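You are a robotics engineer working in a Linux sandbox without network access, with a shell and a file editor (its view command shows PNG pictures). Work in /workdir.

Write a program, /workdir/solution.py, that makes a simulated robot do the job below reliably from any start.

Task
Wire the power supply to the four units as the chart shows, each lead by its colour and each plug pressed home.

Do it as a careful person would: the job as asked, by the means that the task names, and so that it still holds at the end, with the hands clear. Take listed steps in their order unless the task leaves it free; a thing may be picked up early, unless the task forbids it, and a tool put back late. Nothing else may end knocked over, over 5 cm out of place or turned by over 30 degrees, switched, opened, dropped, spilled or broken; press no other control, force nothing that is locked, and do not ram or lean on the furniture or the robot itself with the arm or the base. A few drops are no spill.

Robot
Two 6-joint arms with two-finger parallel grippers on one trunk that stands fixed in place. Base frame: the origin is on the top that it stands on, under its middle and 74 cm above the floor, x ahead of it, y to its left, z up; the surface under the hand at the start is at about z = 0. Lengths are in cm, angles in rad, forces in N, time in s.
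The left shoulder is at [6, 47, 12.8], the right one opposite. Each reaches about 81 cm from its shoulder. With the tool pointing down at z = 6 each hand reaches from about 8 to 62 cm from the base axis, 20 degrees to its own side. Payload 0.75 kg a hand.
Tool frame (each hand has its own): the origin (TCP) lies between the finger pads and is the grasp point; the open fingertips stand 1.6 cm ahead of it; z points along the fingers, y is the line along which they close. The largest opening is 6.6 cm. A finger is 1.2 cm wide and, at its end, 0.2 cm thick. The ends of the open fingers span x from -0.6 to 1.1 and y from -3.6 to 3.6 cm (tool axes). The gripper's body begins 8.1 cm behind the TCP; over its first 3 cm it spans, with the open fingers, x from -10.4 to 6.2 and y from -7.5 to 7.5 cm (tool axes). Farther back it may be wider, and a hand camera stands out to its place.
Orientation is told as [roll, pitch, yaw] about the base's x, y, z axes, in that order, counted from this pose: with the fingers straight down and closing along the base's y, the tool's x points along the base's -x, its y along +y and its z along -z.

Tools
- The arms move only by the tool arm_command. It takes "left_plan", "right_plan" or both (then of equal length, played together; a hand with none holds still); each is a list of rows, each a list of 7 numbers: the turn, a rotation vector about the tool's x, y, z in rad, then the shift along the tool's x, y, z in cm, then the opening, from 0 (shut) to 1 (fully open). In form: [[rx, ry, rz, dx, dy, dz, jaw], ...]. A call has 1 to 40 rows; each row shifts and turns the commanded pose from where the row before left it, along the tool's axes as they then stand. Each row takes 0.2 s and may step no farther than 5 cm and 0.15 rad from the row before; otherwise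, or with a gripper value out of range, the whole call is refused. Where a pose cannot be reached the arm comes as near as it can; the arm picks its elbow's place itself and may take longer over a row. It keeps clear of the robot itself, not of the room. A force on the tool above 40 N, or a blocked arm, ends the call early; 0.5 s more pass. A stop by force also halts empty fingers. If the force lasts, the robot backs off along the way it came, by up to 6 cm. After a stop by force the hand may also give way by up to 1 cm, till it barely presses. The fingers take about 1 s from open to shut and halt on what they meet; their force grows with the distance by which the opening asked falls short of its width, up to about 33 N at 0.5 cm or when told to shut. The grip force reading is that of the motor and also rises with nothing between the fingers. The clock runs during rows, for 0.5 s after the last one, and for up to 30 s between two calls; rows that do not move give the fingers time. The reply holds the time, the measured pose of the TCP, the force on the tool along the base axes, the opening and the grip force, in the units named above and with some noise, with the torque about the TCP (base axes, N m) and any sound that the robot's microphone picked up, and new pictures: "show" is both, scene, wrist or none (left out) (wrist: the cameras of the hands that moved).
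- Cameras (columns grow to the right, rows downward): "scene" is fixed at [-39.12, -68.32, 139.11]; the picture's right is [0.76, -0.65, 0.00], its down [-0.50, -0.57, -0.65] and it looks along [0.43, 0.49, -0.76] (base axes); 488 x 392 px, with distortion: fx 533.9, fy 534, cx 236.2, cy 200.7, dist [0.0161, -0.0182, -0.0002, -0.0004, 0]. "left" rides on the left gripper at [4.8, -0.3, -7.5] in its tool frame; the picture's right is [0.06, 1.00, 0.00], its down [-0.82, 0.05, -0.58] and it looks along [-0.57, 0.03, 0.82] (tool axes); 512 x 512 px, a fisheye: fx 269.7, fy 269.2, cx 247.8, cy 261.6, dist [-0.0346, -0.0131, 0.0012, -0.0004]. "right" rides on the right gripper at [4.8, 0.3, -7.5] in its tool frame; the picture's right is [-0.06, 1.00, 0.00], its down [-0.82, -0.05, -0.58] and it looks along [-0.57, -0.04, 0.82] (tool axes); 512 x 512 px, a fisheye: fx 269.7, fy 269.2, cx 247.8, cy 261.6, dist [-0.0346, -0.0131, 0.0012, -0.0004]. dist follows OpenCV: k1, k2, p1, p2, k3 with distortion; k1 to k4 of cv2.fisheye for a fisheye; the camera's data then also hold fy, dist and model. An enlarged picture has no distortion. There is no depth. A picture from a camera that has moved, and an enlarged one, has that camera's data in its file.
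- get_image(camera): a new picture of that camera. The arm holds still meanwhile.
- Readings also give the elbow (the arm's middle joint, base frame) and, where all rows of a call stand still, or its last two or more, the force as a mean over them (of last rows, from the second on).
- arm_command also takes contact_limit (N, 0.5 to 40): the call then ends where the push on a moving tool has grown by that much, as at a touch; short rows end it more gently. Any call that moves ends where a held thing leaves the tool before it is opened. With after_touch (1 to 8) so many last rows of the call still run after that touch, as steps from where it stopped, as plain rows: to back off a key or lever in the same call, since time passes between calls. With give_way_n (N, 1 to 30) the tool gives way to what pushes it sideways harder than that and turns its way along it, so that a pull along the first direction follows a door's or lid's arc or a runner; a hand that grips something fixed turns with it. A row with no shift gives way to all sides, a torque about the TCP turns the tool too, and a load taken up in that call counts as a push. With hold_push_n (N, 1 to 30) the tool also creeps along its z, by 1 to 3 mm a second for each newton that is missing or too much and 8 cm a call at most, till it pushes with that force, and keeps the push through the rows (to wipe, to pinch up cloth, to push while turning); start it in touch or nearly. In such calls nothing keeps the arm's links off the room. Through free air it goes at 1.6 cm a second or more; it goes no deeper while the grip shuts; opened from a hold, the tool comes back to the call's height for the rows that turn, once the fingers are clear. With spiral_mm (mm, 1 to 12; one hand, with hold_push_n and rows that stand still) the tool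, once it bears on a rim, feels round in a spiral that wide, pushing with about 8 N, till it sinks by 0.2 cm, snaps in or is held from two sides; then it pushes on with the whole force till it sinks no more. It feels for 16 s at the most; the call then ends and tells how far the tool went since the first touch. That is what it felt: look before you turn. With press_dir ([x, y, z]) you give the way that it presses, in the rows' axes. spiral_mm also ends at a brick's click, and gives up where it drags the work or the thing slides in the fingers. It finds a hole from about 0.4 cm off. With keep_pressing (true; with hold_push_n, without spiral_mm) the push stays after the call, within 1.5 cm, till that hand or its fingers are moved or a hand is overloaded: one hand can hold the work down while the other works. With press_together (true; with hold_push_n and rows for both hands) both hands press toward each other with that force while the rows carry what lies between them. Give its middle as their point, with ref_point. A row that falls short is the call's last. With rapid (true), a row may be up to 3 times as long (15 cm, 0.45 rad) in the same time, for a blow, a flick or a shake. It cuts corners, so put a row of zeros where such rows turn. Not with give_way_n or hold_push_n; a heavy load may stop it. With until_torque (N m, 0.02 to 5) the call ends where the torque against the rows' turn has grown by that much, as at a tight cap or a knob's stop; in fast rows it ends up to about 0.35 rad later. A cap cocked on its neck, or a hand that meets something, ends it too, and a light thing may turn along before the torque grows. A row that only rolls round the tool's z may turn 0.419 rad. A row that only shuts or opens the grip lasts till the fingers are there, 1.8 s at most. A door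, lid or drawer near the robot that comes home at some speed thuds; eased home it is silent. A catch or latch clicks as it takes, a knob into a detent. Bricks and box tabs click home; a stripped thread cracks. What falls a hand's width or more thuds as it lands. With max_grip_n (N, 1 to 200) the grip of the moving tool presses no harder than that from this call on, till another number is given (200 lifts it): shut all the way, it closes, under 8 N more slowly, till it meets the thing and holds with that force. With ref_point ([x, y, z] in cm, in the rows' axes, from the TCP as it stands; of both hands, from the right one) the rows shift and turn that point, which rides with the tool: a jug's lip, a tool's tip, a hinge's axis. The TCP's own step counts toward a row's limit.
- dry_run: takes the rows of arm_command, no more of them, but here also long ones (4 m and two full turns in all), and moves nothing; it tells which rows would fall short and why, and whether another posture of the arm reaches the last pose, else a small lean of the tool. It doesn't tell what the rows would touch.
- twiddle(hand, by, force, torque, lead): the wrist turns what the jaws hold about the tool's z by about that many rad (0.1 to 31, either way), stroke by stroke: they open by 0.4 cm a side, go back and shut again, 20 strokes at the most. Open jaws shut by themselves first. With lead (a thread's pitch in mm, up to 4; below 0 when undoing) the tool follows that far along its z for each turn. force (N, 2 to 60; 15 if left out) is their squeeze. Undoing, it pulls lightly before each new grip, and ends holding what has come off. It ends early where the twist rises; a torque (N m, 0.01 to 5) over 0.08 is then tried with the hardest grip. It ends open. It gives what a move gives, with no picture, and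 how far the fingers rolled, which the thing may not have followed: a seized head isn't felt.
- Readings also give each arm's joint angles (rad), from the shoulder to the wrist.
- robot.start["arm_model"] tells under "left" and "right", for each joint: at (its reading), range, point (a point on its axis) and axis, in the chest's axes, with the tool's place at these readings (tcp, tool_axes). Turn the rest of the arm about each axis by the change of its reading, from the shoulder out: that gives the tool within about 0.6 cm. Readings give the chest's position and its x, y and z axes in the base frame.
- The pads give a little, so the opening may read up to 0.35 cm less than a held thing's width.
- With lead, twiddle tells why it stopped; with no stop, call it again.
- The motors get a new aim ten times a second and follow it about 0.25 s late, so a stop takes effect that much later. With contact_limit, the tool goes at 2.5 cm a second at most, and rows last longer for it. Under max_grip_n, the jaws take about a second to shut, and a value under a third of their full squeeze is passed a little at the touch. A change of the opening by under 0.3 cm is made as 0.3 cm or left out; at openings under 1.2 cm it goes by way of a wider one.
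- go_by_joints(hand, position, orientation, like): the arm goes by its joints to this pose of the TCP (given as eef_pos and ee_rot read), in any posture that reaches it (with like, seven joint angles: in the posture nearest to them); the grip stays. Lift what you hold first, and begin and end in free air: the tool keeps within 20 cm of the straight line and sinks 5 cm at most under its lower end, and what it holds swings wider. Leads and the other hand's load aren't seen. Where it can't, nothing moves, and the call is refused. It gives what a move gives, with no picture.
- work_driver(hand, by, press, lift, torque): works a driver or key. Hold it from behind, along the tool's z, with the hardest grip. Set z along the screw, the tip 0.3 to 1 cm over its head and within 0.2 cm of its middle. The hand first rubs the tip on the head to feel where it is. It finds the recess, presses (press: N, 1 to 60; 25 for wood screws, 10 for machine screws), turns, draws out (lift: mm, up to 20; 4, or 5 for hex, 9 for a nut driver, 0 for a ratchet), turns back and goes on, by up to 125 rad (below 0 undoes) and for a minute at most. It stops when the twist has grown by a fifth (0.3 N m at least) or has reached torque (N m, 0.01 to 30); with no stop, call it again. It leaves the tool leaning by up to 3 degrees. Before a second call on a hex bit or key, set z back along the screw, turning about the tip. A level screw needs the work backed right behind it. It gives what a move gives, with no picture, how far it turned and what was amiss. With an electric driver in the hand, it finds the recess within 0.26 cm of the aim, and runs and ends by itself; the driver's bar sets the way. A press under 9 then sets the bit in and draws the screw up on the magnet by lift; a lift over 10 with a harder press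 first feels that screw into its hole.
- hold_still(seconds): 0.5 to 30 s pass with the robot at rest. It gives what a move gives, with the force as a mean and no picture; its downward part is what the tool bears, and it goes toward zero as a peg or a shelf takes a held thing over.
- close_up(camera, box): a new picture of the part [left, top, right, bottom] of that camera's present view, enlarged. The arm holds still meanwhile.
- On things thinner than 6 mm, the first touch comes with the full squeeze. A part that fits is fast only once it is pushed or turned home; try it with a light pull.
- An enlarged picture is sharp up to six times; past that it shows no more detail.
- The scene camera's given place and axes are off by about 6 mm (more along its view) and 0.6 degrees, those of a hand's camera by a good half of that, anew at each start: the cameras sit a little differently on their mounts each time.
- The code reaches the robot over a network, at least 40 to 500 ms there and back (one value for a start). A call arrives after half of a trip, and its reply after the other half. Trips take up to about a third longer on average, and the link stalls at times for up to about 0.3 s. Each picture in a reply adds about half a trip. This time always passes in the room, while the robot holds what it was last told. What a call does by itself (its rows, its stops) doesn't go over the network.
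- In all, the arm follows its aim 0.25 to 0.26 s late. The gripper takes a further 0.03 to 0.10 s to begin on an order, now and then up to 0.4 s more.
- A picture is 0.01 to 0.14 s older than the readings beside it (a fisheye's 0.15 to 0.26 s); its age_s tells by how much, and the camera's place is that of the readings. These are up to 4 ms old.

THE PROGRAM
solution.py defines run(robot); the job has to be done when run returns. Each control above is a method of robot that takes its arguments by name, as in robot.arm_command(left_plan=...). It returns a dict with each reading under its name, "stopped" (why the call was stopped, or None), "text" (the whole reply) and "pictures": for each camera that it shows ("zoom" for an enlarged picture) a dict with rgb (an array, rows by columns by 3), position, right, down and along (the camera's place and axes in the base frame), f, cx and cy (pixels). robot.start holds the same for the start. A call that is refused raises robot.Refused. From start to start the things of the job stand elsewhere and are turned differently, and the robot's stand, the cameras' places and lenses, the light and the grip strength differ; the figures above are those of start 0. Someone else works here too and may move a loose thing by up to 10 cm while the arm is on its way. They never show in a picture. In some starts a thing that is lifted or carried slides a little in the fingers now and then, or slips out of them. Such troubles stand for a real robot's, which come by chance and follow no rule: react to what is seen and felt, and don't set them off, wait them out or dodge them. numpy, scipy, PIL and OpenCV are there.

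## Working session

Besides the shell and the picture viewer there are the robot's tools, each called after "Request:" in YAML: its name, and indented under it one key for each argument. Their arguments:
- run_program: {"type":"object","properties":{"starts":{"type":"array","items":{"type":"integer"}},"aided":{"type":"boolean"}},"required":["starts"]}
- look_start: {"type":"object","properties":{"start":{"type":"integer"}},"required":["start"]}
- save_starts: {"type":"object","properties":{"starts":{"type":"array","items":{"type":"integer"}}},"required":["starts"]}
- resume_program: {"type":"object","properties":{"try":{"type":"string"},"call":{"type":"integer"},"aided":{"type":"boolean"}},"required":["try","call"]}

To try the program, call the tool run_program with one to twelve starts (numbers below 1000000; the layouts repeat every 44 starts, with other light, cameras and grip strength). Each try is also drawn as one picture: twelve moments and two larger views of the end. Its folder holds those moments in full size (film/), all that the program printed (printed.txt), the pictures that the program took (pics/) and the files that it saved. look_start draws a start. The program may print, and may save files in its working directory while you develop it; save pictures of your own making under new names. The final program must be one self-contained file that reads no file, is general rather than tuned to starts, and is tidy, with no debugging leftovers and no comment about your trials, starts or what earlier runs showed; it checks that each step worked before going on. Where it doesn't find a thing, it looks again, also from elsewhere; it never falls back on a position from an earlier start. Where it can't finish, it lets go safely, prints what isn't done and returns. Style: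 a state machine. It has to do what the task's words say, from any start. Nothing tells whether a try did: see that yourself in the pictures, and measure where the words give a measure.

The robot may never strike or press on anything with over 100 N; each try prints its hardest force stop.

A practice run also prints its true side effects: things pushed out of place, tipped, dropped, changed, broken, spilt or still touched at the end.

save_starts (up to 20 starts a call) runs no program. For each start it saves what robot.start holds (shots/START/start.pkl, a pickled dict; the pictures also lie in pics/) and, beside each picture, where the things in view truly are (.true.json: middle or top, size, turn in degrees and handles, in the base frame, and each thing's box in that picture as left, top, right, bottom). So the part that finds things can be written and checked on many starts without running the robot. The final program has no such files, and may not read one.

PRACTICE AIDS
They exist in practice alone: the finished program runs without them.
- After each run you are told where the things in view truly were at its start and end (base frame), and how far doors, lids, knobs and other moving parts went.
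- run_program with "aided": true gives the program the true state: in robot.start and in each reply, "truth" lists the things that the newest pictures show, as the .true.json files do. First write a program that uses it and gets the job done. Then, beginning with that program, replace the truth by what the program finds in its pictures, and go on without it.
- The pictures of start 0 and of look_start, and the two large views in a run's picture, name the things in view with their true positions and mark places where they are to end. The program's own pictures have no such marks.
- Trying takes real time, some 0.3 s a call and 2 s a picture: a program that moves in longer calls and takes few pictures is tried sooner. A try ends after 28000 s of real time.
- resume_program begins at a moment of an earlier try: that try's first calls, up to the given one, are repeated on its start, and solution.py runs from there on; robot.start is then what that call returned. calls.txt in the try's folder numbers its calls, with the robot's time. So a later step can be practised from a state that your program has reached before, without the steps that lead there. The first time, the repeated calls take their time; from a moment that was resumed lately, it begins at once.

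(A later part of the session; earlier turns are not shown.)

```bash
cd /workdir && cat src/80_job.py
```

```text
# ---------------------------------------------------------------- the job

class State(Enum):
    FIND_BASE = auto()
    CALIBRATE = auto()
    READ_CHART = auto()
    SURVEY = auto()
    CHOOSE_LEAD = auto()
    FIND_PLUGS = auto()
    CHECK_CORD = auto()
    MAKE_PLAN = auto()
    PLAN_TUG = auto()
    PICK = auto()
    PINCH_CORD = auto()
    RAISE_BASE = auto()
    RELAY = auto()
    LOWER_BASE = auto()
    CARRY = auto()
    INSERT = auto()
    PRESS = auto()
    RELEASE = auto()
    INSPECT = auto()
    REGRIP = auto()
    VERIFY = auto()
    RECOVER = auto()
    FINISH = auto()


LOW_HOVER, ENTRY_DEPTH, HOME_GAP = 1.5, 0.22, 0.17
ENTRY_FORCE, PRESS_FORCE, MOST_FORCE = 13.0, 23.0, 32.0
ROUNDS_PER_LEAD, ROUNDS_PER_SOCKET, MOST_SETBACKS = 16, 4, 40

# Where the pin feels for the hole: along the fingers and across them, from the place aimed at.
PECKS = ((0, 0), (0.28, 0), (-0.28, 0), (0, 0.22), (0, -0.22), (0.55, 0), (-0.55, 0))
# A plug that leans jams, so one that sticks is rocked by these steps along the fingers under a growing push.
ROCKING = (0.0, 0.4, -0.8, 1.1, -1.4, 0.7)


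def backed(pose, distance):
    return pose.shifted(-distance * pose.R[:, 2])


def outward(side):
    return np.array([1.0, 1.0 if side == "left" else -1.0, 1.0])


class Job:
    """The state machine. Each state's method checks its own work and returns the next state."""

    def __init__(self, robot):
        self.cell = Cell(robot)
        self.room, self.calibration = self.cell.room, self.cell.calibration
        self.arm = self.wiring = self.colour = self.tactics = self.plan = None
        self.number = self.seat = self.mouth = self.hold_on_base = None
        self.unhooked, self.failed_grasps = set(), []
        self.unchecked, self.confirmed, self.verified = [], set(), False
        self.base_found, self.calibrated, self.surveyed = False, set(), False
        self.hints = {colour: [] for colour in HUES}
        self.rounds = Counter()

    def run(self):
        state = State.FIND_BASE
        while state is not None:
            try:
                state = getattr(self, state.name.lower())()
            except (Setback, self.cell.robot.Refused) as setback:
                print(f"{state.name}: {setback}")
                self.rounds["setbacks"] += 1
                fallback = State.RECOVER if self.rounds["setbacks"] < MOST_SETBACKS else State.FINISH
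                state = None if state is State.FINISH else fallback

    # ------------------------------------------------------------ helpers

    def _park(self, arm):
        pose = Pose(tool_axes(0.0), outward(arm.side) * [30.0, 44.0, 30.0])
        if norm(arm.tool().p - pose.p) > 3:
            arm.travel(pose, FULL_OPENING)

    def _use(self, side):
        """Hands the work to that arm, with the other one out of its way."""
        if self.arm is not self.cell.arms[side]:
            self._park(self.cell.arms[side].other)
            self.arm = self.cell.arms[side]
        return self.arm

    def _nearest_arm(self, point):
        def distance(arm):
            return norm((point - arm.kinematics.shoulder)[:2]) - (10 if arm is self.arm else 0)

        return self._use(min(self.cell.arms.values(), key=distance).side)

    def _finder(self, views, colour=None):
        return PlugFinder(views, colour or self.colour, self.calibration.base())

    def _open_sockets(self, colour):
        return [number for number in self.wiring[colour] if number not in self.room.seated]

    def _plausible(self, plug, views):
        """Rules out the chart's dots and lines, and what floats in the air unless it is very plain to see."""
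        sight_lines = np.linspace([view.pose.p for view in views], plug.centre, 30)
        resting = plug.centre[2] < 3.2 or plug.score > 0.8 and self.room.to_base(plug.centre) < 2.5
        return plug.score > 0.7 and self.room.to_chart(sight_lines).min() > 0.4 \
            and (resting or plug.score > 0.88 and self.room.to_base(plug.centre) < 10)

    def _doubt(self, number):
        self.confirmed.discard(number)
        self.unchecked += [] if number in self.unchecked else [number]

    def _note_plugs(self, views):
        """Brings the room's plugs up to date with the views; returns the loose ones that they show, by colour."""
        room, shown = self.room, {}
        for colour, sockets in self.wiring.items():
            finder = self._finder(views, colour)
            found = [plug for plug in finder.search() if self._plausible(plug, views)] \
                if self._open_sockets(colour) else []
            for number in sockets:
                within = 3.5 if number in room.seated else 1.2
                standing = [plug for plug in found if norm(plug.centre - room.home(number).at(-0.3)) < within]
                found = [plug for plug in found if plug not in standing]
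                if standing and number not in room.seated:
                    room.seated[number] = colour
                    self._doubt(number)
            wanted = len(self._open_sockets(colour))
            shown[colour] = found[:wanted]
            kept = [plug for plug in room.loose[colour] if not finder.would_show(plug)]
            if colour != self.colour:
                found = [plug for plug in found if all(norm(plug.centre - old.centre) > 2.5 for old in kept)]
            kept = [plug for plug in kept if all(norm(plug.centre - new.centre) > 2.5 for new in found)]
            known = found + kept if colour == self.colour else sorted(found + kept, key=lambda plug: -plug.score)
            room.loose[colour] = known[:wanted]
        return shown

    # ------------------------------------------------------------ getting to know the place

    def find_base(self):
        arms = self.cell.arms.values()
        self.base_found = self.rounds["setbacks"] == 0 and any(
            self.cell.find_base(arm, self.cell.first_picture(arm)) for arm in arms)
        for place, arm in itertools.product(([24.0, 24.0, 30.0], [32.0, 12.0, 28.0]), arms):
            if not self.base_found:
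                start = arm.tool()
                arm.nudge(UP * max(0.0, place[2] - start.p[2]), stride=3.0)
                arm.glide(Pose(tool_axes(0.0), outward(arm.side) * place), FULL_OPENING)
                self.base_found = self.cell.find_base(arm, self.cell.picture(arm))
        return State.CALIBRATE if self.base_found else State.FINISH

    def calibrate(self):
        """Sights the base from the most telling poses till each camera's place on its hand is known."""
        for side in ("right", "left"):
            arm, sightings = self._use(side), 0
            for _ in range(7):
                if side in self.calibrated:
                    break
                targets = self.calibration.base()([[x, 0.0, TOP] for x in (0.0, -7.0 * outward(side)[1])])
                viewpoints = [pair for target in targets
                              for pair in self.cell.viewpoints(arm, target, 21.0, pitches=(35, 0, -35))]
                view = self.cell.visit(arm, [(0.3 * cost + 3 * np.log(self.calibration.doubt(side, pose)), pose)
                                             for cost, pose in viewpoints])
                sightings += view is not None and view.marks > 0
                if sightings >= 3 and self.calibration.doubt(side) < 0.13 or sightings >= 5:
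                    self.calibrated.add(side)
            if sightings >= 3:
                self.calibrated.add(side)
            if side not in self.calibrated:
                raise Setback(f"the {side} camera does not make out the base")
        return State.READ_CHART

    def read_chart(self):
        arm, views = self._use("left"), []
        for x, distance in ((0, 34), (10, 30), (-10, 30), (18, 28), (-16, 28), (5, 40)):
            target = self.calibration.base()([x, 21.0, 11.0])
            facing = self.calibration.base().R[:, 1]
            viewpoints = self.cell.viewpoints(arm, target, distance, pitches=(-20, -35))
            view = self.cell.visit(arm, [(cost + 6 * angle_between(pose.R[:2, 2], facing[:2]), pose)
                                         for cost, pose in viewpoints])
            views += [] if view is None else [view]
            chart = find_chart(views)
            if chart is not None and wiring_of(chart[1]) is not None:
                self.room.chart, self.wiring = chart[0], wiring_of(chart[1])
                return State.SURVEY
        raise Setback("the chart cannot be read")

    def survey(self):
        for x in (24.0, -26.0):
            target = self.calibration.base()([x, -8.0, 0.0])
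            self._note_plugs(self.cell.look_round(self._nearest_arm(target), target, 32.0))
        self.surveyed = True
        return State.CHOOSE_LEAD

    # ------------------------------------------------------------ one plug after another

    def _may_be_hooked(self, colour):
        """Whether the lead lies so that its cord could run round one of the base's feet, and would tear if pulled."""
        plugs = self.room.loose[colour]
        if colour in self.unhooked or len(self._open_sockets(colour)) < 2:
            return False
        return len(plugs) < 2 or self.room.foot_within(cord_between(*plugs), 3.5) is not None

    def choose_lead(self):
        """Hooked leads are freed first. Then come those of the inner supply sockets, the hardest to get at later."""
        if self.unchecked:
            return State.INSPECT
        waiting = [colour for colour in HUES if self._open_sockets(colour) and self.rounds[colour] < ROUNDS_PER_LEAD]
        if not waiting:
            return State.VERIFY

        def rank(colour):
            x = SOCKETS[self.wiring[colour][0], 0]
            return (self.rounds[colour] // 8, not self._may_be_hooked(colour), len(self._open_sockets(colour)),
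                    abs(x), -x)

        self.colour = min(waiting, key=rank)
        self.rounds[self.colour] += 1
        self.verified = False
        return State.FIND_PLUGS

    def find_plugs(self):
        known = self.room.loose[self.colour]
        places = ([np.mean([plug.centre for plug in known], axis=0)] if known else []) + self.hints[self.colour]
        sweep = self.calibration.base()([(x, y, 0.0) for x in (0, -20, 20, -36, 34) for y in (-14, 4)])
        if places:
            sweep = sweep[np.argsort(norm(sweep - places[0], axis=1))]
        for target in places + list(sweep):
            for _ in range(2):
                shown = self._note_plugs(self.cell.look_round(self._nearest_arm(target), target, 22.0))[self.colour]
                if self.unchecked:
                    return State.INSPECT
                if not shown:
                    break
                middle = np.mean([plug.centre for plug in shown], axis=0)
                if norm(middle - target) < 10:
                    return State.CHECK_CORD if self._may_be_hooked(self.colour) else State.MAKE_PLAN
                target = middle
        raise Setback(f"no loose {self.colour} plug is to be seen")

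    def _trace_cord(self):
        """For each loose plug of the lead, the run of the cord from it and which of its points are seen twice."""
        room, colour = self.room, self.colour
        target = np.mean([plug.at(RELIEF_END - 4) for plug in room.loose[colour]], axis=0)
        views = self.cell.look_round(self._nearest_arm(target), target, 24.0, count=3)
        if not self._note_plugs(views)[colour]:
            raise Setback(f"the {colour} plug is not where it was")
        tracer = CordTracer(views, colour, self.calibration.base())
        for plug in room.loose[colour]:
            run, sightings = tracer.trace(plug, room.twin(colour, plug))
            yield plug, run, sightings > 1

    def _misses_near(self, plan, within_turn):
        offsets = [plan.grasp.pose.offset_to(pose) for pose in self.failed_grasps]
        return sum(norm(offset[:3]) < 2.0 and norm(offset[3:]) < within_turn for offset in offsets)

    def _adopt(self, plans):
        """Takes the cheapest plan, shunning grasps that have failed; returns whether there is one."""
        plans = [plan for plan in plans if self._misses_near(plan, np.pi) < 3]
        self.plan = min(plans, key=lambda plan: plan.cost + 4 * self._misses_near(plan, 0.4), default=None)
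        return self.plan is not None

    def check_cord(self):
        """Follows the cord and, if it runs round a foot under the base's plate, plans how to free it."""
        room, colour = self.room, self.colour
        _, run, sure = next(self._trace_cord())
        if sure.mean() < 0.35 and len(room.loose[colour]) == 2:
            run = cord_between(*room.loose[colour])
        foot = room.foot_within(run, 1.6)
        if foot is None or room.under_plate(run).sum() < 4:
            self.unhooked.add(colour)
            return State.CHOOSE_LEAD
        self.tactics = Tactics(room, colour, self.wiring[colour], foot)
        if not self._adopt(self.tactics.freeing_plans()):
            raise Setback(f"the {colour} cord is caught behind a foot of the base")
        return State.PICK

    def make_plan(self):
        self.tactics = Tactics(self.room, self.colour, self.wiring[self.colour])
        plans = self.tactics.direct_plans()
        if not self._adopt(plans) or self.plan.cost > 11:
            plans += [plan._replace(cost=plan.cost + 20 * (plan.cost > RELAY_COST))
                      for plan in self.tactics.relay_plans()]
        return State.PICK if self._adopt(plans) else State.PLAN_TUG

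    def plan_tug(self):
        """A plug that the fingers cannot get round is to be moved by its cord."""
        if not self._adopt([plan for traced in self._trace_cord() for plan in self.tactics.tugging_plans(*traced)]):
            self.failed_grasps.clear()
            raise Setback(f"the {self.colour} lead is out of the hands' reach")
        return State.PINCH_CORD

    def _sight_loose(self, plug, enlarged):
        """The plug as the hand's camera now shows it; it may have moved, as the hand pushes its cord."""
        view, twin = self.cell.picture(self.arm), self.room.twin(self.colour, self.plan.plug)
        finder = self._finder([view]).without(twin)
        seen = finder.fit(Guesses([plug], 1.0, 0.3))
        if seen.score < 0.8:
            seen = max([seen] + [other for other in finder.search() if norm(other.centre - plug.centre) < 7],
                       key=lambda other: other.score)
        if enlarged:
            finder = self._finder([self.cell.close_up(self.arm, view, seen.centre, 2.8)]).without(twin)
            seen = finder.sharpen(finder.fit(Guesses([seen], 0.6, 0.2)))
        if seen.score < 0.7 or angle_between(seen.axis, self.plan.plug.axis) > 0.7:
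            raise Setback(f"the {self.colour} plug is not where it was")
        return seen.settled(view.pose.p)

    def _reach_round(self):
        """Steers the open fingers round the planned plug by sight, the more slowly if it moves; returns the plug."""
        arm, plug, grasp = self.arm, self.plan.plug, self.plan.grasp
        gap = APPROACH
< truncated lines 309-363 >
...     self._take_up(Plug(UP + overhang * axis, axis), overhang + 4.0)
        return State.RELAY

    def raise_base(self):
        """The other hand takes one of the units and tilts the base, till the foot is clear of the cord."""
        helper, lift = self.arm.other, self.plan.lift
        self.hold_on_base = self.calibration.base() @ lift.grip
        helper.travel(self.hold_on_base.shifted(APPROACH * UP), UNIT_OPENING)
        for gaps in ((2.5,), (1.6, 1.4, 0.5, 0.0)):
            base = helper.reckoning(self.cell.look(helper)) @ self.calibration.base()
            for gap in gaps:
                helper.steer((base @ lift.grip).shifted(gap * UP), 0.9)
        helper.grip(0.0)
        self.hold_on_base = helper.tool()
        if not helper.holds(5.2, 6.0):
            raise Setback("the fingers did not close on the unit")
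        raised = (base @ lift.tilt)(base.local(self.hold_on_base.p))
        helper.lean(-14.0, np.zeros(6))
        for _ in range(10):
            lacking = raised - helper.tool().p
            if lacking[2] < 0.15 and helper.holds(5.2):
                return State.RELAY
            helper.nudge(np.clip(0.6 * lacking + 0.1 * UP, -0.5, 0.5), stride=0.3)
        raise Setback("the base does not lift")

    def lower_base(self):
        helper = self.arm.other
        if helper.holds():
            helper.glide(self.hold_on_base, stride=0.4)
        if helper.tool().p[2] < self.hold_on_base.p[2] + 4:
            helper.relax()
            helper.grip(UNIT_OPENING)
            helper.nudge(APPROACH * UP, stride=2.0)
        self.hold_on_base = None
        self._park(helper)
        return State.FIND_PLUGS

    def _check_hold(self):
        if not self.arm.holds_plug():
            raise Setback(f"the {self.colour} plug has slipped in the fingers")

    def _anchor(self):
        """Where the held plug's cord ends, if that is known."""
        return next((twin.at(RELIEF_END) for twin in self.room.plugs(self.colour)), None)

    def _let_go(self):
        """Opens and draws back along the fingers, so that no cord stays hooked between them; failing that, upward."""
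        arm = self.arm
        arm.held = None
        arm.relax()
        arm.grip(PINCH_OPENING)
        try:
            arm.nudge(0.5 * UP - APPROACH * arm.tool().R[:, 2], stride=2.5)
        except Setback:
            arm.relax()
            arm.nudge(APPROACH * UP, stride=2.0)

    def relay(self):
        """Lays the held plug down on the planned spot."""
        arm, spot, overhang = self.arm, self.plan.spot, self.plan.overhang
        turned = turn(UP * heading_of(spot.axis)) @ lying_grasp(grasp_angle(arm.held))[0].R
        pose = seating_pose(arm.held, spot, turned)
        arm.travel(pose.shifted((3.0 + overhang) * UP + 0.5 * overhang * spot.axis), anchor=self._anchor(), stride=2.5)
        for gap in (1.0, 0.15):
            arm.steer(pose.shifted(gap * UP), 0.9)
        self.room.loose[self.colour].append(spot)
        self._let_go()
        return State.CHOOSE_LEAD if self.hold_on_base is None else State.LOWER_BASE

    def carry(self):
        """Takes the plug over its socket. A first plug goes high, and its twin is let down on a chosen spot."""
        arm = self.arm
        cost, self.seat, touchdown, twin = self.tactics.delivery(arm.side, arm.tool(), arm.held, self.number)
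        if np.isinf(cost):
            raise Setback(f"the {self.colour} plug cannot be seated as it is held")
        if touchdown is not None:
            self.room.loose[self.colour] = []
            self.hints[self.colour].insert(0, twin.centre)
            arm.travel(Pose(touchdown.R, [*touchdown.p[:2], HANG_HEIGHT]), heights=(HANG_HEIGHT,), stride=3.0, rest=5)
            self._check_hold()
            arm.glide(touchdown, stride=1.0)
            arm.glide(touchdown.shifted(-6.0 * twin.axis - 3.0 * UP), stride=1.5)
            self.room.loose[self.colour] = [twin]
        arm.travel(self.seat.shifted(HOVER * UP), anchor=self._anchor(), stride=2.5)
        self._check_hold()
        return State.INSERT

    # ------------------------------------------------------------ seating a plug

    def _over(self, place, gap):
        """The tool's pose with the held plug upright and its pin's tip that far above place."""
        return seating_pose(self.arm.held, Plug(place + (PIN_TIP + gap) * UP, -UP), self.seat.R)

    def _take_sight(self):
        """Looks how the plug sits in the fingers and where the socket's mouth is by the arm's own reckoning.

        Returns how far the pin is from where it was thought to be."""
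        arm = self.arm
        view = self.cell.look(arm)
        self.mouth = arm.reckoning(view)(self.room.socket(self.number))
        to_view = arm.reckoning(view).inverse() @ arm.tool()
        guess = arm.held.moved(to_view)
        finder = self._finder([self.cell.close_up(arm, view, guess.at(0.2), 2.8)])
        seen = finder.fit(Guesses([guess], 0.5, 0.1))
        if seen.score < 0.78:
            slid = [Plug(guess.at(slide), turn(swing * to_view.R[:, 1]) @ guess.axis)
                    for slide in (-0.8, 0.0, 0.8) for swing in (-0.6, -0.3, 0.0, 0.3, 0.6)]
            seen = finder.fit(Guesses(slid, 0.4, 0.3))
        if seen.score < 0.78:
            return np.inf
        seen = finder.sharpen(seen)
        arm.held = seen.moved(to_view.inverse())
        return norm(seen.tip - guess.tip)

    def _take_aim(self):
        """Comes down to hover over the socket, till two looks in a row agree on the pin."""
        arm = self.arm
        self._take_sight()
        for _ in range(2):
            seat = self._over(self.mouth, -HOME_DEPTH)
            if np.isinf(arm.planner.cost(seat.R[None], seat.p[None], arm.opening(), room=-0.1)[0]):
                raise Setback(f"the {self.colour} plug has turned too far in the fingers")
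            arm.steer(self._over(self.mouth, LOW_HOVER), stride=2.0)
            self._check_hold()
            if self._take_sight() < 0.35:
                return

    def _peck(self, place):
        """Lowers the pin onto place, steering as it goes; returns the height at which a light push leaves its tip."""
        arm, over = self.arm, self._over(place, 0.0)
        for gap in (0.7, 0.4, 0.25, 0.25, 0.2, 0.2):
            off = arm.tool().offset_to(over.shifted(gap * UP))
            miss = arm.plug().tip - place
            if miss[2] < 0.45 and norm(miss[:2]) < 0.09:
                break
            arm.nudge(0.75 * (gap * UP - miss), 0.75 * off[3:] * (gap > 0.3))
        arm.bear_down(over, ENTRY_FORCE, over.p[2] - 2 * ENTRY_DEPTH)
        return arm.plug().tip[2]

    def insert(self):
        arm, felt = self.arm, []
        self.rounds["aims"] += 1
        if self.rounds["aims"] > 3:
            raise Setback(f"the {self.colour} plug does not go into socket {SOCKET_NAMES[self.number]}")
        self._take_aim()
        closing = self.seat.R[:, 1]
        for ahead, aside in PECKS[:3 if self.rounds["aims"] == 1 else None]:
            place = self.mouth + ahead * np.cross(closing, UP) + aside * closing
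            place[2] = max(felt, default=place[2])
            felt.append(self._peck(place))
            if felt[-1] < place[2] - ENTRY_DEPTH:
                self.mouth = place
                return State.PRESS
            arm.relax()
            arm.nudge(1.0 * UP)
        arm.nudge(2.0 * UP)
        return State.INSERT

    def press(self):
        """Pushes the plug down till it has come to its stop or slips in the fingers."""
        arm, over = self.arm, self._over(self.mouth, 0.0)
        home = over.p[2] - HOME_DEPTH
        try:
            arm.bear_down(over, PRESS_FORCE, home - 0.3)
            for sway in ROCKING:
                if arm.tool().p[2] < home + HOME_GAP:
                    break
                arm.lean(np.clip(MOST_FORCE - arm.push(), 0, 2.5), np.r_[sway * cord_side(over.R), 0, 0, 0])
            if arm.tool().p[2] > home - 0.3:
                arm.bear_down(over, min(arm.push() + 4, MOST_FORCE), home - 0.3)
        except Setback as setback:
            print(f"PRESS: {setback}")
        arm.relax()
        if np.isfinite(self._take_sight()) and arm.plug().tip[2] > self.mouth[2] - ENTRY_DEPTH and arm.holds_plug():
            arm.nudge(3.0 * UP)
            return State.INSERT
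        return State.RELEASE

    def release(self):
        self.room.seated[self.number] = self.colour
        self._doubt(self.number)
        self._let_go()
        return State.INSPECT

    def _sight_seated(self, view):
        """The plug that stands in the socket as an enlarged picture shows it; None if it shows none."""
        home = self.room.home(self.number)
        finder = self._finder([self.cell.close_up(self.arm, view, home.at(-0.4), 2.8)])
        seen = finder.fit(Guesses([home, Plug(home.at(-0.4), -UP)], np.diag([0.08, 0.08, 0.5]), 0.15, PIN_TIP))
        if seen.score < 0.6:
            return None
        seen = finder.sharpen(seen)
        sight, miss = seen.at(BODY_FRONT) - view.pose.p, home.centre - seen.at(BODY_FRONT)
        shift = sight * (miss[:2] @ sight[:2]) / (sight[:2] @ sight[:2])
        return seen.moved(Pose(p=shift)) if norm((miss - shift)[:2]) < 0.4 and norm(shift) < 1.5 else None

    def _views_of(self, plug):
        """Views that show the plug from the side along with the base's print: from here if that will do, then others."""
        arm, lines = self.arm, []
        camera = arm.tool() @ self.calibration.mount(arm.side)
        line = plug.centre - camera.p
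        if norm(line) < 30 and 0.25 < -unit(line)[2] < 0.8 and angle_between(line, camera.R[:, 2]) < rad(40):
            lines.append(line)
            yield self.cell.look(arm)
        for _ in range(3):
            arm = self._nearest_arm(plug.centre)
            view = self.cell.visit(arm, self.cell.viewpoints(arm, plug.centre, 24.0, taken=lines, pitches=(-25, 64)))
            if view is not None:
                lines.append(plug.centre - view.pose.p)
                yield view

    def inspect(self):
        """Looks whether a plug stands in its socket with its shoulder down on the top."""
        number = self.number = min(self.unchecked, key=lambda n: norm(self.room.socket(n) - self.arm.tool().p))
        self.unchecked.remove(number)
        self.colour = self.room.seated[number]
        sightings = (self._sight_seated(view) for view in self._views_of(self.room.home(number)) if view.marks)
        plug = next(filter(None, sightings), None)
        if plug is None:
            del self.room.seated[number]
            self.hints[self.colour].insert(0, self.room.socket(number))
        elif plug.at(BODY_FRONT)[2] < TOP + HOME_GAP:
            self.confirmed.add(number)
        elif self.rounds[number] < ROUNDS_PER_SOCKET:
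            self.rounds[number] += 1
            self.verified = False
            self._doubt(number)
            return State.REGRIP
        return State.CHOOSE_LEAD

    def regrip(self):
        """Takes a plug that stands proud by its strain relief, where the fingers cannot slide down it."""
        options = []
        for arm, held in itertools.product(self.cell.arms.values(), map(held_by_relief, SEATING_ANGLES[:4])):
            costs, R, p = arm.planner.seatings(self.number, held)
            costs += 2 * (arm is not self.arm) + 0.5 * norm(rotvec_of(R @ arm.tool().R.T), axis=1)
            options.append((costs.min(), arm.side, held, Pose(R[costs.argmin()], p[costs.argmin()])))
        cost, side, held, self.seat = min(options, key=lambda option: option[0])
        if np.isinf(cost):
            raise Setback(f"the plug in socket {SOCKET_NAMES[self.number]} is out of the hands' reach")
        arm = self._use(side)
        arm.travel(backed(self.seat.shifted(0.5 * UP), APPROACH), PINCH_OPENING)
        for gaps in ((3.0,), (1.2, 0.3, 0.0), (0.0, 0.0)):
            view = self.cell.look(arm)
            plug = self._sight_seated(view)
            if plug is None:
                raise Setback(f"the plug in socket {SOCKET_NAMES[self.number]} is not to be seen")
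            self.mouth, relief = arm.reckoning(view)([self.room.socket(self.number), plug.at(RELIEF_GRIP)])
            for gap in gaps:
                arm.steer(backed(Pose(self.seat.R, relief - self.seat.R @ held.at(RELIEF_GRIP)), gap), 0.85)
        arm.grip(0.0)
        if arm.opening() < 0.35:
            raise Setback(f"the fingers missed the plug in socket {SOCKET_NAMES[self.number]}")
        arm.held = Plug(arm.tool().local(relief) * [1, 0, 1] - RELIEF_GRIP * held.axis, held.axis)
        return State.PRESS

    # ------------------------------------------------------------ ending

    def verify(self):
        """Has every plug inspected once more after the last handling of any."""
        if self.verified:
            return State.FINISH
        self.verified = True
        for number in self.room.seated:
            self._doubt(number)
        return State.CHOOSE_LEAD

    def _clear_hand(self):
        """Lets down what the working hand still holds, and takes the hand away from the work."""
        arm = self.arm
        if arm.held is not None and arm.holds():
            arm.nudge(-arm.planner.drop(arm.tool(), arm.opening(), arm.held) * UP, stride=2.0)
        if arm.tool().p[2] < 12 or arm.jaw == 0:
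            self._let_go()

    def recover(self):
        """Frees the hands, laying down what they hold, and takes up the work where it stands."""
        arm = self.arm
        if arm is None:
            return State.CALIBRATE if self.base_found else State.FIND_BASE
        if arm.held is not None:
            self.hints[self.colour].insert(0, arm.tool().p * [1, 1, 0])
            self.rounds["rescues"] += 1
            if arm.holds() and self.rounds["rescues"] < 3:
                arm.relax()
                arm.nudge(3.0 * UP, stride=2.0)
                spot = self.tactics.resting_place(arm.side, arm.plug(), grasp_angle(arm.held), self.plan.overhang)[1]
                self.plan = self.plan._replace(spot=spot if self.plan.lift is None else self.plan.plug)
                if self.plan.spot is not None:
                    return State.RELAY
        self._clear_hand()
        if self.hold_on_base is not None:
            return State.LOWER_BASE
        if len(self.calibrated) < 2:
            return State.CALIBRATE
        if self.wiring is None:
            return State.READ_CHART
        return State.CHOOSE_LEAD if self.surveyed else State.SURVEY

    def finish(self):
        for number, name in enumerate(SOCKET_NAMES):
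            if number not in self.confirmed:
                print(f"Not done: socket {name} has no plug that is seen to be home.")
        if self.arm is not None and self.arm.jaw == 0:
            self._clear_hand()
        if self.hold_on_base is not None:
            self.lower_base()
        for arm in self.cell.arms.values() if self.base_found else ():
            self._park(arm)
        return None


def run(robot):
    Job(robot).run()
```

```bash
cd /workdir && sed -n 300,368p src/80_job.py
```

```text
            seen = finder.sharpen(finder.fit(Guesses([seen], 0.6, 0.2)))
        if seen.score < 0.7 or angle_between(seen.axis, self.plan.plug.axis) > 0.7:
            raise Setback(f"the {self.colour} plug is not where it was")
        return seen.settled(view.pose.p)

    def _reach_round(self):
        """Steers the open fingers round the planned plug by sight, the more slowly if it moves; returns the plug."""
        arm, plug, grasp = self.arm, self.plan.plug, self.plan.grasp
        gap = APPROACH
        for stage in range(9):
            before, plug = plug, self._sight_loose(plug, enlarged=gap <= 0)
            goal = grasp_pose(plug, grasp.pose.R[:, 1], grasp.angle)
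            off = goal.local(arm.tool().p)
            slack = 0.3 if stage < 5 else 0.45
            if gap <= 0 and abs(off[0]) < slack and abs(off[1]) < 0.5 \
                    and bite(plug.moved(arm.tool().inverse())) > 0.65 - slack \
                    and norm(goal.offset_to(arm.tool())[3:]) < 0.4 * slack:
                return plug
            if arm.planner.clearance(goal.R[None], goal.p[None], PINCH_OPENING, but=self.plan.plug.centre)[0] < -0.2:
                raise Setback(f"the {self.colour} plug lies too close to something")
            restless = norm(plug.centre - before.centre) > 0.6 or abs(off[1]) > 0.6
            gaps = (3.0,) if stage == 0 else (1.5,) if restless else (1.2, 0.3, 0.0) if gap > 2 else (0.3, 0.0) \
                if gap > 0 else (-0.1,)
            for gap in gaps:
                arm.steer(backed(goal, gap), 1.0 if gap > 1 else 0.8)
        raise Setback(f"the {self.colour} plug keeps moving away")

    def _take_up(self, held, height):
        """Notes that the planned grasp has come off, and lifts the plug."""
        self.failed_grasps.pop()
        self.arm.held, self.number = held, self.plan.socket
        self.rounds["aims"] = self.rounds["rescues"] = 0
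        self.room.loose[self.colour].remove(self.plan.plug)
        self.hints[self.colour] = [self.plan.plug.centre]
        self.arm.nudge(height * UP, stride=2.0)

    def pick(self):
        self.failed_grasps.append(self.plan.grasp.pose)
        arm = self._use(self.plan.side)
        arm.travel(backed(self.plan.grasp.pose, APPROACH), PINCH_OPENING)
        held = self._reach_round().moved(arm.tool().inverse())
        arm.grip(0.0)
        if not arm.holds_plug():
            raise Setback(f"the fingers did not close on the {self.colour} plug alone")
        self._take_up(held, 4.0)
        self._check_hold()
        if self.plan.socket is not None:
            return State.CARRY
        return State.RELAY if self.plan.lift is None else State.RAISE_BASE

    def pinch_cord(self):
        """Takes the cord near the plug, which from then on is taken to stand straight out from the fingers."""
        grasp, overhang = self.plan.grasp, self.plan.overhang
        self.failed_grasps.append(grasp.pose)
        arm = self._use(self.plan.side)
        arm.travel(backed(grasp.pose, APPROACH), PINCH_OPENING)
        goal = arm.reckoning(self.cell.look(arm)) @ grasp.pose
        for gap in (3.0, 1.5, 0.3, -0.4):
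            arm.steer(backed(goal, gap), 0.9)
        arm.grip(0.0)
        if not arm.holds(thickest=0.7):
            raise Setback(f"the fingers did not close on the {self.colour} cord alone")
        axis = np.array([np.sin(grasp.angle), 0.0, np.cos(grasp.angle)])
        self._take_up(Plug(UP + overhang * axis, axis), overhang + 4.0)
        return State.RELAY

    def raise_base(self):
        """The other hand takes one of the units and tilts the base, till the foot is clear of the cord."""
        helper, lift = self.arm.other, self.plan.lift
```

```bash
cd /workdir && cat src/60_room.py src/65_planner.py
```

```text
# ---------------------------------------------------------------- what the hand must keep clear of

# Balls that fill the hand: x, y, z in tool axes and radius. A finger's y counts from its pad.
FINGER_BALLS = np.array([(x, y, z, r) for xs, y, z, r in (
    ((-0.3, 0.45), 0.05, 1.3, 0.3), ((-0.45, 0.6), 0.2, 0.45, 0.45), ((-0.7, 0.7), 0.35, -0.6, 0.65),
    ((-1.0, 0.9), 0.65, -2.0, 0.9), ((-1.4, 1.2), 1.3, -3.9, 1.25), ((-0.7, 0.6), 1.6, -6.0, 1.4)) for x in xs])
HAND_BALLS = np.array([(x, y, -8.25, 1.35) for x in (-2.2, 1.4) for y in np.linspace(-6.3, 6.3, 7)]
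                      + [(x, y, z, 1.9) for x, z in ((-9.0, -11.3), (-7.0, -12.6), (-9.2, -13.0)) for y in (-0.8, 0.8)]
                      + [(4.9, 0, -8.0, 1.45), (3.3, 0, -9.2, 1.1), (-4.5, 0, -11.0, 1.6)]
                      + [(0, 0, -11.5, 3.3), (0, 0, -15.5, 3.3), (0, 0, -20.0, 4.0)])
BULK_BALLS = np.array([(0, y, z, r) for ys, z, r in (((-2.5, 2.5), -1.0, 2.0), ((-3.5, 3.5), -5.0, 3.0),
                                                     ((-5.0, 0.0, 5.0), -8.5, 3.2)) for y in ys]
                      + [(4.5, 0, -8.0, 2.0), (-7.5, 0, -12.0, 3.8), (0, 0, -13.5, 4.0), (0, 0, -20.0, 4.5)])
FOREARM_RADIUS = 4.0

# This far to the right of the base's middle the bench holds things of other jobs, up to this height.
WORKPLACE_END, CLUTTER = 42.0, 10.0


def hand_balls(opening, held=None):
    balls = [(FINGER_BALLS + [0, opening / 2, 0, 0]) * [1, side, 1, 1] for side in (1, -1)] + [HAND_BALLS]
    if held is not None:
        balls.append(np.c_[held.at(np.array([-1.8, -0.7, 0.7, 2.0])), [0.4, 0.65, 0.65, 0.3]])
    return np.vstack(balls)


def arm_bulk(kinematics, pose):
    """A few large balls round the hand and the forearm, as the other arm has to mind them."""
    _, elbow, wrist, _ = kinematics.solve(pose.R, pose.p)
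    return np.vstack([np.c_[pose(BULK_BALLS[:, :3]), BULK_BALLS[:, 3]],
                      np.c_[np.linspace(wrist, elbow, 6), np.full(6, FOREARM_RADIUS)]]) + [0, 0, 0, 1.5]


def beyond(excess):
    """Distance to a solid, from how far a point lies beyond each of its faces."""
    return norm(np.maximum(excess, 0), axis=-1) + np.minimum(excess.max(axis=-1), 0)


class Room:
    """The machine base, the chart, the robot's own stands and the leads, as far as they are known."""

    def __init__(self, calibration):
        self.calibration, self.chart = calibration, None
        self.seated, self.other_arm = {}, np.zeros((0, 4))
        self.loose = {colour: [] for colour in HUES}
        self.stands = [(0.0, 0.0, 5.7, 10.5), (-1.0, 0.0, 3.2, 40.0)]
        for kinematics in calibration.kinematics.values():
            x, y, _ = kinematics.shoulder
            self.stands += [(x, y, 11.0, 1.2), (x, y, 7.5, 17.0), (x - 10, y, 10.0, 10.0), (x - 19, y, 11.0, 10.0)]

    def supposing(self, colour, loose, number=None):
        """The room as it would be with that lead's loose plugs elsewhere, and one more in the socket number."""
        room = copy.copy(self)
        room.loose = {**self.loose, colour: loose}
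        room.seated = self.seated if number is None else {**self.seated, number: colour}
        return room

    def beside(self, kinematics, pose):
        """The room with that arm in it, its tool at pose."""
        room = copy.copy(self)
        room.other_arm = arm_bulk(kinematics, pose)
        return room

    def socket(self, number):
        return self.calibration.base()(SOCKETS[number])

    def home(self, number):
        """A plug as it sits when it is pressed home in that socket."""
        return Plug(self.socket(number) + (PIN_TIP - HOME_DEPTH) * UP, -UP)

    def plugs(self, colour):
        return [self.home(number) for number, own in self.seated.items() if own == colour] + self.loose[colour]

    def cords(self, colours=HUES):
        pairs = [self.plugs(colour) for colour in colours]
        return [cord_between(*pair) for pair in pairs if len(pair) == 2]

    def twin(self, colour, plug):
        return next((other for other in self.plugs(colour) if other is not plug), None)

    def foot_within(self, run, margin):
        """The foot of the base that stands inside the cord's loop or within margin of it; None if there is none."""
        for foot in self.calibration.base()(FEET):
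            inside = cv2.pointPolygonTest(run[:, None, :2].astype(np.float32), foot[:2].tolist(), True)
            if inside > -margin and norm(run[[0, -1]] - foot, axis=1).sum() < CORD_LENGTH and run[:, 2].min() < 2:
                return foot
        return None

    def under_plate(self, points):
        return np.all(np.abs(self.calibration.base().local(points)) < BLOCKS[1, 1], axis=-1)

    def on_bench(self, points):
        """Whether the points lie well inside the bench's edges, which pass behind and beside the left arm's stand."""
        x, y, _ = self.calibration.kinematics["left"].shoulder
        return (points[..., 0] > x - 2) & (points[..., 1] < y + 2)

    def to_base(self, points):
        local = self.calibration.base().local(points)[..., None, :]
        return beyond(np.maximum(BLOCKS[:, 0] - local, local - BLOCKS[:, 1])).min(axis=-1)

    def to_chart(self, points):
        """Until the chart has been seen, all the space behind the base is kept free for it."""
        chart = self.chart or self.calibration.base() @ Pose(p=[0, BLOCKS[1, 1, 1] - CHART_FRONT, 0])
        x, y, z = np.moveaxis(chart.local(points), -1, 0)
        face = np.maximum(z * np.cos(CHART_LEAN) - (y - CHART_FRONT) * np.sin(CHART_LEAN), z - CHART_HEIGHT)
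        return beyond(np.stack([np.abs(x) - CHART_HALF_WIDTH * (1 if self.chart else 2), face], axis=-1))

    def to_cords(self, points, colours=HUES):
        return cdist(points, np.concatenate(self.cords(colours) + [np.full((1, 3), 1e3)])).min(axis=1)

    def distance(self, points, but=None):
        """From the points to the nearest hard thing other than the table and the plug at the place but."""
        points = np.asarray(points, float)
        nearest = np.minimum(self.to_base(points), self.to_chart(points))
        along = self.calibration.base().local(points)[..., 0]
        nearest = np.minimum(nearest, beyond(np.stack([WORKPLACE_END - along, points[..., 2] - CLUTTER], axis=-1)))
        for x, y, radius, height in self.stands:
            excess = np.stack([norm(points[..., :2] - [x, y], axis=-1) - radius, points[..., 2] - height], axis=-1)
            nearest = np.minimum(nearest, beyond(excess))
        to_arm = cdist(points.reshape(-1, 3), self.other_arm[:, :3]) - self.other_arm[:, 3]
        nearest = np.minimum(nearest, to_arm.min(axis=1, initial=np.inf).reshape(nearest.shape))
        for plug in itertools.chain(*map(self.plugs, HUES)):
            if but is None or norm(plug.centre - but) > 1.1:
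                along = np.clip((points - plug.centre) @ plug.axis, -1.7, 1.3)
                nearest = np.minimum(nearest, norm(points - plug.at(along), axis=-1) - BODY_RADIUS)
        return nearest


# ---------------------------------------------------------------- planning for one arm

# A grasp's angle lies between the fingers and the plug's pin, which then points to the camera's side.
SEATING_ANGLES = rad([28, 36, 44, 52, 58, 64])
CARRYING_ANGLES = rad([40, 52, 70, 90, 105, -70, -90, -105])
FINGERTIP, PINCH_OPENING, FULL_OPENING, APPROACH = 1.6, 2.6, 6.6, 7.0
RELIEF_GRIP, HOVER, TETHER = -1.93, 3.7, 20.0
Grasp = namedtuple("Grasp", "cost pose angle")


def stacked(poses):
    return np.array([pose.R for pose in poses]), np.array([pose.p for pose in poses])


def grasp_pose(plug, closing, angle):
    """The tool round the plug, closing about along the given line, as deep as what it rests on lets it go."""
    y = unit(closing - (closing @ plug.axis) * plug.axis)
    if abs(plug.axis[2]) < 0.6 and abs(y[2]) < 0.2:
        flat = unit(np.cross(UP, plug.axis))
        y = flat * np.sign(flat @ y)
    z = np.cos(angle) * plug.axis + np.sin(angle) * np.cross(plug.axis, y)
    R = np.column_stack([np.cross(y, z), y, z])
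    middle = plug.at(-0.15)
    lowest = middle[2] - plug.floor + min(-0.6 * R[2, 0], 0.8 * R[2, 0]) - abs(y[2]) * PINCH_OPENING / 2
    depth = np.clip((lowest + 0.1) / max(-z[2], 0.1), 0.0, 0.55)
    return Pose(R, middle - (FINGERTIP - depth) * z)


def lying_grasp(angle):
    """The grasp of a plug that lies on the table at the origin, pointing along x, and that plug as it is held."""
    plug = Plug(BODY_RADIUS * UP, [1, 0, 0])
    pose = grasp_pose(plug, np.array([0, -np.sign(angle), 0]), angle)
    return pose, plug.moved(pose.inverse())


def grasp_angle(held):
    return np.arctan2(held.axis[0], held.axis[2])


def bite(held):
    """How far the fingertips' corners reach beyond the held plug's axis."""
    onward = np.sign(held.axis[0]) * np.cross(held.axis, [0.0, 1.0, 0.0])
    return np.max((FINGER_HULL[:2] - held.centre) @ onward)


def held_by_relief(angle):
    """The plug in the tool's frame with the fingertips round its strain relief, where they bear on its shoulder."""
    axis = np.array([np.sin(angle), 0.0, np.cos(angle)])
    return Plug(np.array([0.45, 0.0, 1.3]) - RELIEF_GRIP * axis, axis)


def seating_pose(held, plug, turned):
    """The tool's pose, near the axes turned, that puts the held plug (tool frame) where plug is."""
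    R = turn_onto(turned @ held.axis, plug.axis) @ turned
    return Pose(R, plug.centre - R @ held.centre)


def cord_side(R):
    """The level direction in which the cord leaves a hand that holds a plug with its pin to the camera's side."""
    return unit(np.cross(R[..., 1], UP))


def winding_cost(angle):
    """A cord that is drawn this far round from the cord's side wraps the fingers and hides the pin."""
    return np.clip((np.abs(angle) - rad(60)) / rad(40), 0, 4) ** 2


def carrying_cost(anchor, start, start_side, end, end_side):
    """The cost of the winding that a cord tied at anchor gets on the direct way from start to end."""
    swing = wrapped(heading_of(anchor - end) - heading_of(anchor - start))
    wound = wrapped(heading_of(anchor - start) - heading_of(start_side)) + swing \
        - wrapped(heading_of(end_side) - heading_of(start_side))
    return winding_cost(wound) + 0.3 * winding_cost(swing)


class Planner:
    """Rates tool poses and ways between them for one arm; the lower a cost the better, inf is impossible."""

    def __init__(self, room, kinematics):
        self.room, self.kinematics = room, kinematics

    def strain(self, R, p):
        q, _, _, spare = self.kinematics.solve(R, p)
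        to_limit = np.minimum(q - self.kinematics.low, self.kinematics.high - q).min(axis=-1)
        slack = np.stack([(spare - 1.2) / 6, (to_limit - 0.08) / 0.3, (q[..., 4] - 0.2) / 0.4])
        return np.where(slack.min(axis=0) > 0, np.sum(np.clip(1 - slack, 0, 1) ** 2, axis=0), np.inf)

    def _balls(self, R, p, opening, held):
        balls = hand_balls(opening, held)
        _, elbow, wrist, _ = self.kinematics.solve(R, p)
        forearm = wrist[:, None] + np.array([0.2, 0.4, 0.6, 0.8])[:, None] * (elbow - wrist)[:, None]
        centres = np.concatenate([p[:, None] + np.einsum("nij,bj->nbi", R, balls[:, :3]), forearm], axis=1)
        return centres, np.r_[balls[:, 3], [FOREARM_RADIUS] * 4]

    def clearance(self, R, p, opening, held=None, but=None):
        """How far the hand stays from hard things; the fingers' ends alone may reach the table or the base's top."""
        centres, radii = self._balls(R, p, opening, held)
        centres[..., 2] += np.where(radii < 1.0, np.where(centres[..., 2] > TOP - 0.3, 0.7, 0.0), 0.0)
        above = centres[..., 2] + np.where(radii < 1.0, 1.0, 0.0)
        return (np.minimum(self.room.distance(centres, but), above) - radii).min(axis=1)

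    def drop(self, pose, opening, held):
        """How far the hand can sink from pose before it or the held plug meets something."""
        depths = np.arange(0.0, pose.p[2] + 1, 0.5)
        gaps = self.clearance(*stacked([pose.shifted(-depth * UP) for depth in depths]), opening, held)
        return depths[np.argmax(gaps < 1.5)]

    def brushing(self, R, p, opening, cords):
        """Roughly how many cm of the cords the hand would push aside."""
        raised = np.concatenate([cord[cord[:, 2] > 1.5] for cord in cords] + [np.zeros((0, 3))])
        if not len(raised):
            return np.zeros(len(p))
        centres, radii = self._balls(R, p, opening, None)
        gaps = (cdist(centres.reshape(-1, 3), raised).reshape(len(p), -1, len(raised)) - radii[:, None]).min(axis=1)
        return np.clip(1 - gaps / 2, 0, 1.5).sum(axis=1)

    def cost(self, R, p, opening=PINCH_OPENING, cords=(), but=None, room=0.25):
        total = self.strain(R, p)
        able = np.isfinite(total)
        if able.any():
            spare = self.clearance(R[able], p[able], opening, but=but) - room
            total[able] += np.where(spare > 0, 1 / (0.3 + np.clip(spare, 0, 3)), np.inf) \
                + 0.15 * self.brushing(R[able], p[able], opening, cords)
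        return total

    def _with_access(self, R, p, shifts, cords, but):
        """The cost of poses that the hand also has to reach from the shifted ones."""
        costs = self.cost(R, p, cords=cords, but=but)
        for shift in shifts:
            able = np.isfinite(costs)
            if able.any():
                costs[able] += 0.3 * self.cost(R[able], (p + shift)[able], cords=cords, but=but)
        return costs

    def grasp_costs(self, R, p, but=None):
        return self._with_access(R, p, (-APPROACH * R[..., 2], 5 * UP), self.room.cords(), but)

    def lying_costs(self, places, headings, angle):
        """The cost of that grasp for plugs lying at the places."""
        pose, spins = lying_grasp(angle)[0], turns_about(UP, headings)
        return self.grasp_costs(spins @ pose.R, places + spins @ pose.p)

    def grasps(self, plug, angles):
        """The best grasp of the plug at each of the angles that has one."""
        flat, other = across(plug.axis)
        closings = [np.cos(a) * flat + np.sin(a) * other for a in np.arange(24) * np.pi / 12]
        found = []
        for angle in angles:
            poses = [grasp_pose(plug, closing, angle) for closing in closings]
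            R, p = stacked(poses)
            depth = FINGERTIP - np.sum((plug.centre - p) * R[..., 2], axis=1)
            lowest = p[:, 2] + FINGERTIP * R[:, 2, 2] - np.abs(R[:, 2, 1]) * PINCH_OPENING / 2
            usable = (lowest > plug.floor - 0.2) & (depth > -0.1) & (R[:, 2, 2] < -0.35)
            costs = self.grasp_costs(R, p, plug.centre) + 2 * np.abs(R[:, 2, 1]) + 10 * np.clip(0.4 - depth, 0, None)
            costs[~usable] = np.inf
            if np.isfinite(costs.min()):
                found.append(Grasp(costs.min(), poses[costs.argmin()], angle))
        return found

    def seatings(self, number, held, partner=None):
        """Costs, axes and places of the tool, all round the socket, with the held plug pressed home."""
        home = self.room.home(number)
        R = turns_about(UP, np.arange(36) * np.pi / 18) @ turn_onto(held.axis, -UP)
        p = home.centre - R @ held.centre
        cords = self.room.cords() + ([] if partner is None else [cord_between(home, self.room.home(partner))])
        return self._with_access(R, p, (2 * HOVER * UP, -APPROACH * R[..., 2]), cords, home.centre), R, p

    def _leg(self, start, end, style):
        """Tool poses from start to end: straight, by the joints, or straight but turned as by the joints."""
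        q0, q1 = (self.kinematics.solve(pose.R, pose.p)[0] for pose in (start, end))
        offset = start.offset_to(end)
        count = int(max(norm(offset[:3]) / 3, norm(offset[3:]) / 0.13,
                        0 if style == "straight" else np.abs(q1 - q0).max() / 0.13)) + 1
        shares = np.arange(1, count + 1) / count
        if style == "straight":
            return [start.nudged(offset * share) for share in shares]
        swung = [self.kinematics.forward(q0 + (q1 - q0) * share)[0] for share in shares[:-1]] + [end]
        if style == "joints":
            return swung
        return [Pose(pose.R, start.p + offset[:3] * share) for pose, share in zip(swung, shares)]

    def _raised(self, R, p, height):
        """The pose lifted to that height, and drawn in toward the shoulder where the arm is too short for that."""
        if height <= p[2]:
            return Pose(R, p)
        p = np.array([p[0], p[1], height])
        lacking = max(0.0, 2.5 - self.kinematics.solve(R, p)[3])
        return Pose(R, p + 1.5 * lacking * unit((self.kinematics.shoulder - p) * [1, 1, 0]))

    def _ways(self, start, goal, heights, bulge):
        """Ways that rise to one of the heights, cross, bulging forward, and come down; the hand may turn as it rises."""
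        def crossing(first):
            poses = self._leg(first, last, style)
            detours = bulge * np.sin(np.linspace(0, np.pi, len(poses) + 1)[1:])
            return [pose.shifted([detour, 0, 0]) for pose, detour in zip(poses, detours)] \
                + self._leg(last, goal, "straight")

        clear = start.shifted(4 * UP)
        for height, style in itertools.product(heights, ("straight", "turned", "joints")):
            above, last = self._raised(start.R, start.p, height), self._raised(goal.R, goal.p, height)
            yield self._leg(start, above, "straight") + crossing(above)
            if height > clear.p[2] + 4:
                for R in (goal.R, turn_onto(start.R[:, 2], -UP) @ start.R):
                    above = self._raised(R, start.p, height)
                    yield self._leg(start, clear, "straight") + self._leg(clear, above, style) + crossing(above)

    def route(self, start, goal, opening, held=None, anchor=None, heights=(0, 12, 15, 19, 24, 30, 36), bulge=0.0):
        """The best free way from start to goal, with the held plug's cord ending at anchor; None if there is none.

        An anchor above the base's top is a seated plug, which must not be pulled at."""
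        ends = self.clearance(*stacked([start, goal]), opening, held)
        if ends[1] < -0.5:
            return None
        cords, best, least = self.room.cords(), None, np.inf
        for poses in self._ways(start, goal, heights, bulge):
            R, p = stacked([start] + poses)
            q, _, _, spare = self.kinematics.solve(R, p)
            if (spare[1:].min() < 0.8 or q[1:, 4].min() < 0.12 or np.abs(np.diff(q, axis=0)).max() > 0.45
                    or np.any(q[1:] < self.kinematics.low + 0.05) or np.any(q[1:] > self.kinematics.high - 0.05)):
                continue
            needed = np.minimum(1.2, np.minimum(ends[0] + 0.1 * norm(p - start.p, axis=1),
                                                ends[1] + 0.1 * norm(p - goal.p, axis=1)) - 0.4)
            gaps = self.clearance(R, p, opening, held)
            if np.any(gaps < needed):
                continue
            cost = 0.1 * len(poses) + 0.06 * np.sum(np.clip(4 - gaps, 0, 4) ** 2) \
                + 0.25 * self.brushing(R, p, opening, cords).sum()
            if anchor is not None:
                stretch = norm(p + R @ held.at(RELIEF_END) - anchor, axis=1)
                if anchor[2] > TOP + 2 and stretch.max() > max(TETHER + 3, stretch[0] + 0.5):
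                    continue
                cost += np.clip(stretch - TETHER + 1, 0, None).sum()
                wound = wrapped(heading_of(anchor - p) - heading_of(held.axis[0] * cord_side(R)))
                cost += winding_cost(np.unwrap(wound)).max()
            if cost < least:
                best, least = poses, cost
        if best is None and bulge < 10:
            return self.route(start, goal, opening, held, anchor, heights, bulge + 6)
        return best

    def viewpoints(self, start, target, distance, mount, taken=(), pitches=(42, 20, 0, -20)):
        """Costs and tool poses that show target from that far, unlike the sight lines taken; the handiest first."""
        sight = np.array([-np.sin(rad(18)), 0.0, np.cos(rad(18))])
        R = np.array([tool_axes(yaw, pitch) for yaw in np.arange(12) * np.pi / 6 for pitch in rad(pitches)])
        eyes = target - distance * R @ sight
        p = eyes - R @ mount.p
        now = self.kinematics.solve(start.R, start.p)[0]
        costs = self.cost(R, p, FULL_OPENING, self.room.cords() * 4, room=2.0) \
            + 0.4 * np.abs(self.kinematics.solve(R, p)[0] - now).max(axis=1) + 0.02 * norm(p - start.p, axis=1) \
            + 3 * np.array([behind_blocks(self.room.calibration.base(), eye, target) for eye in eyes])
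        for line in taken:
            costs += 6 * np.clip(1 - angle_between(target - eyes, line) / rad(35), 0, 1)
        return [(costs[k], Pose(R[k], p[k])) for k in np.argsort(costs) if np.isfinite(costs[k])]
```

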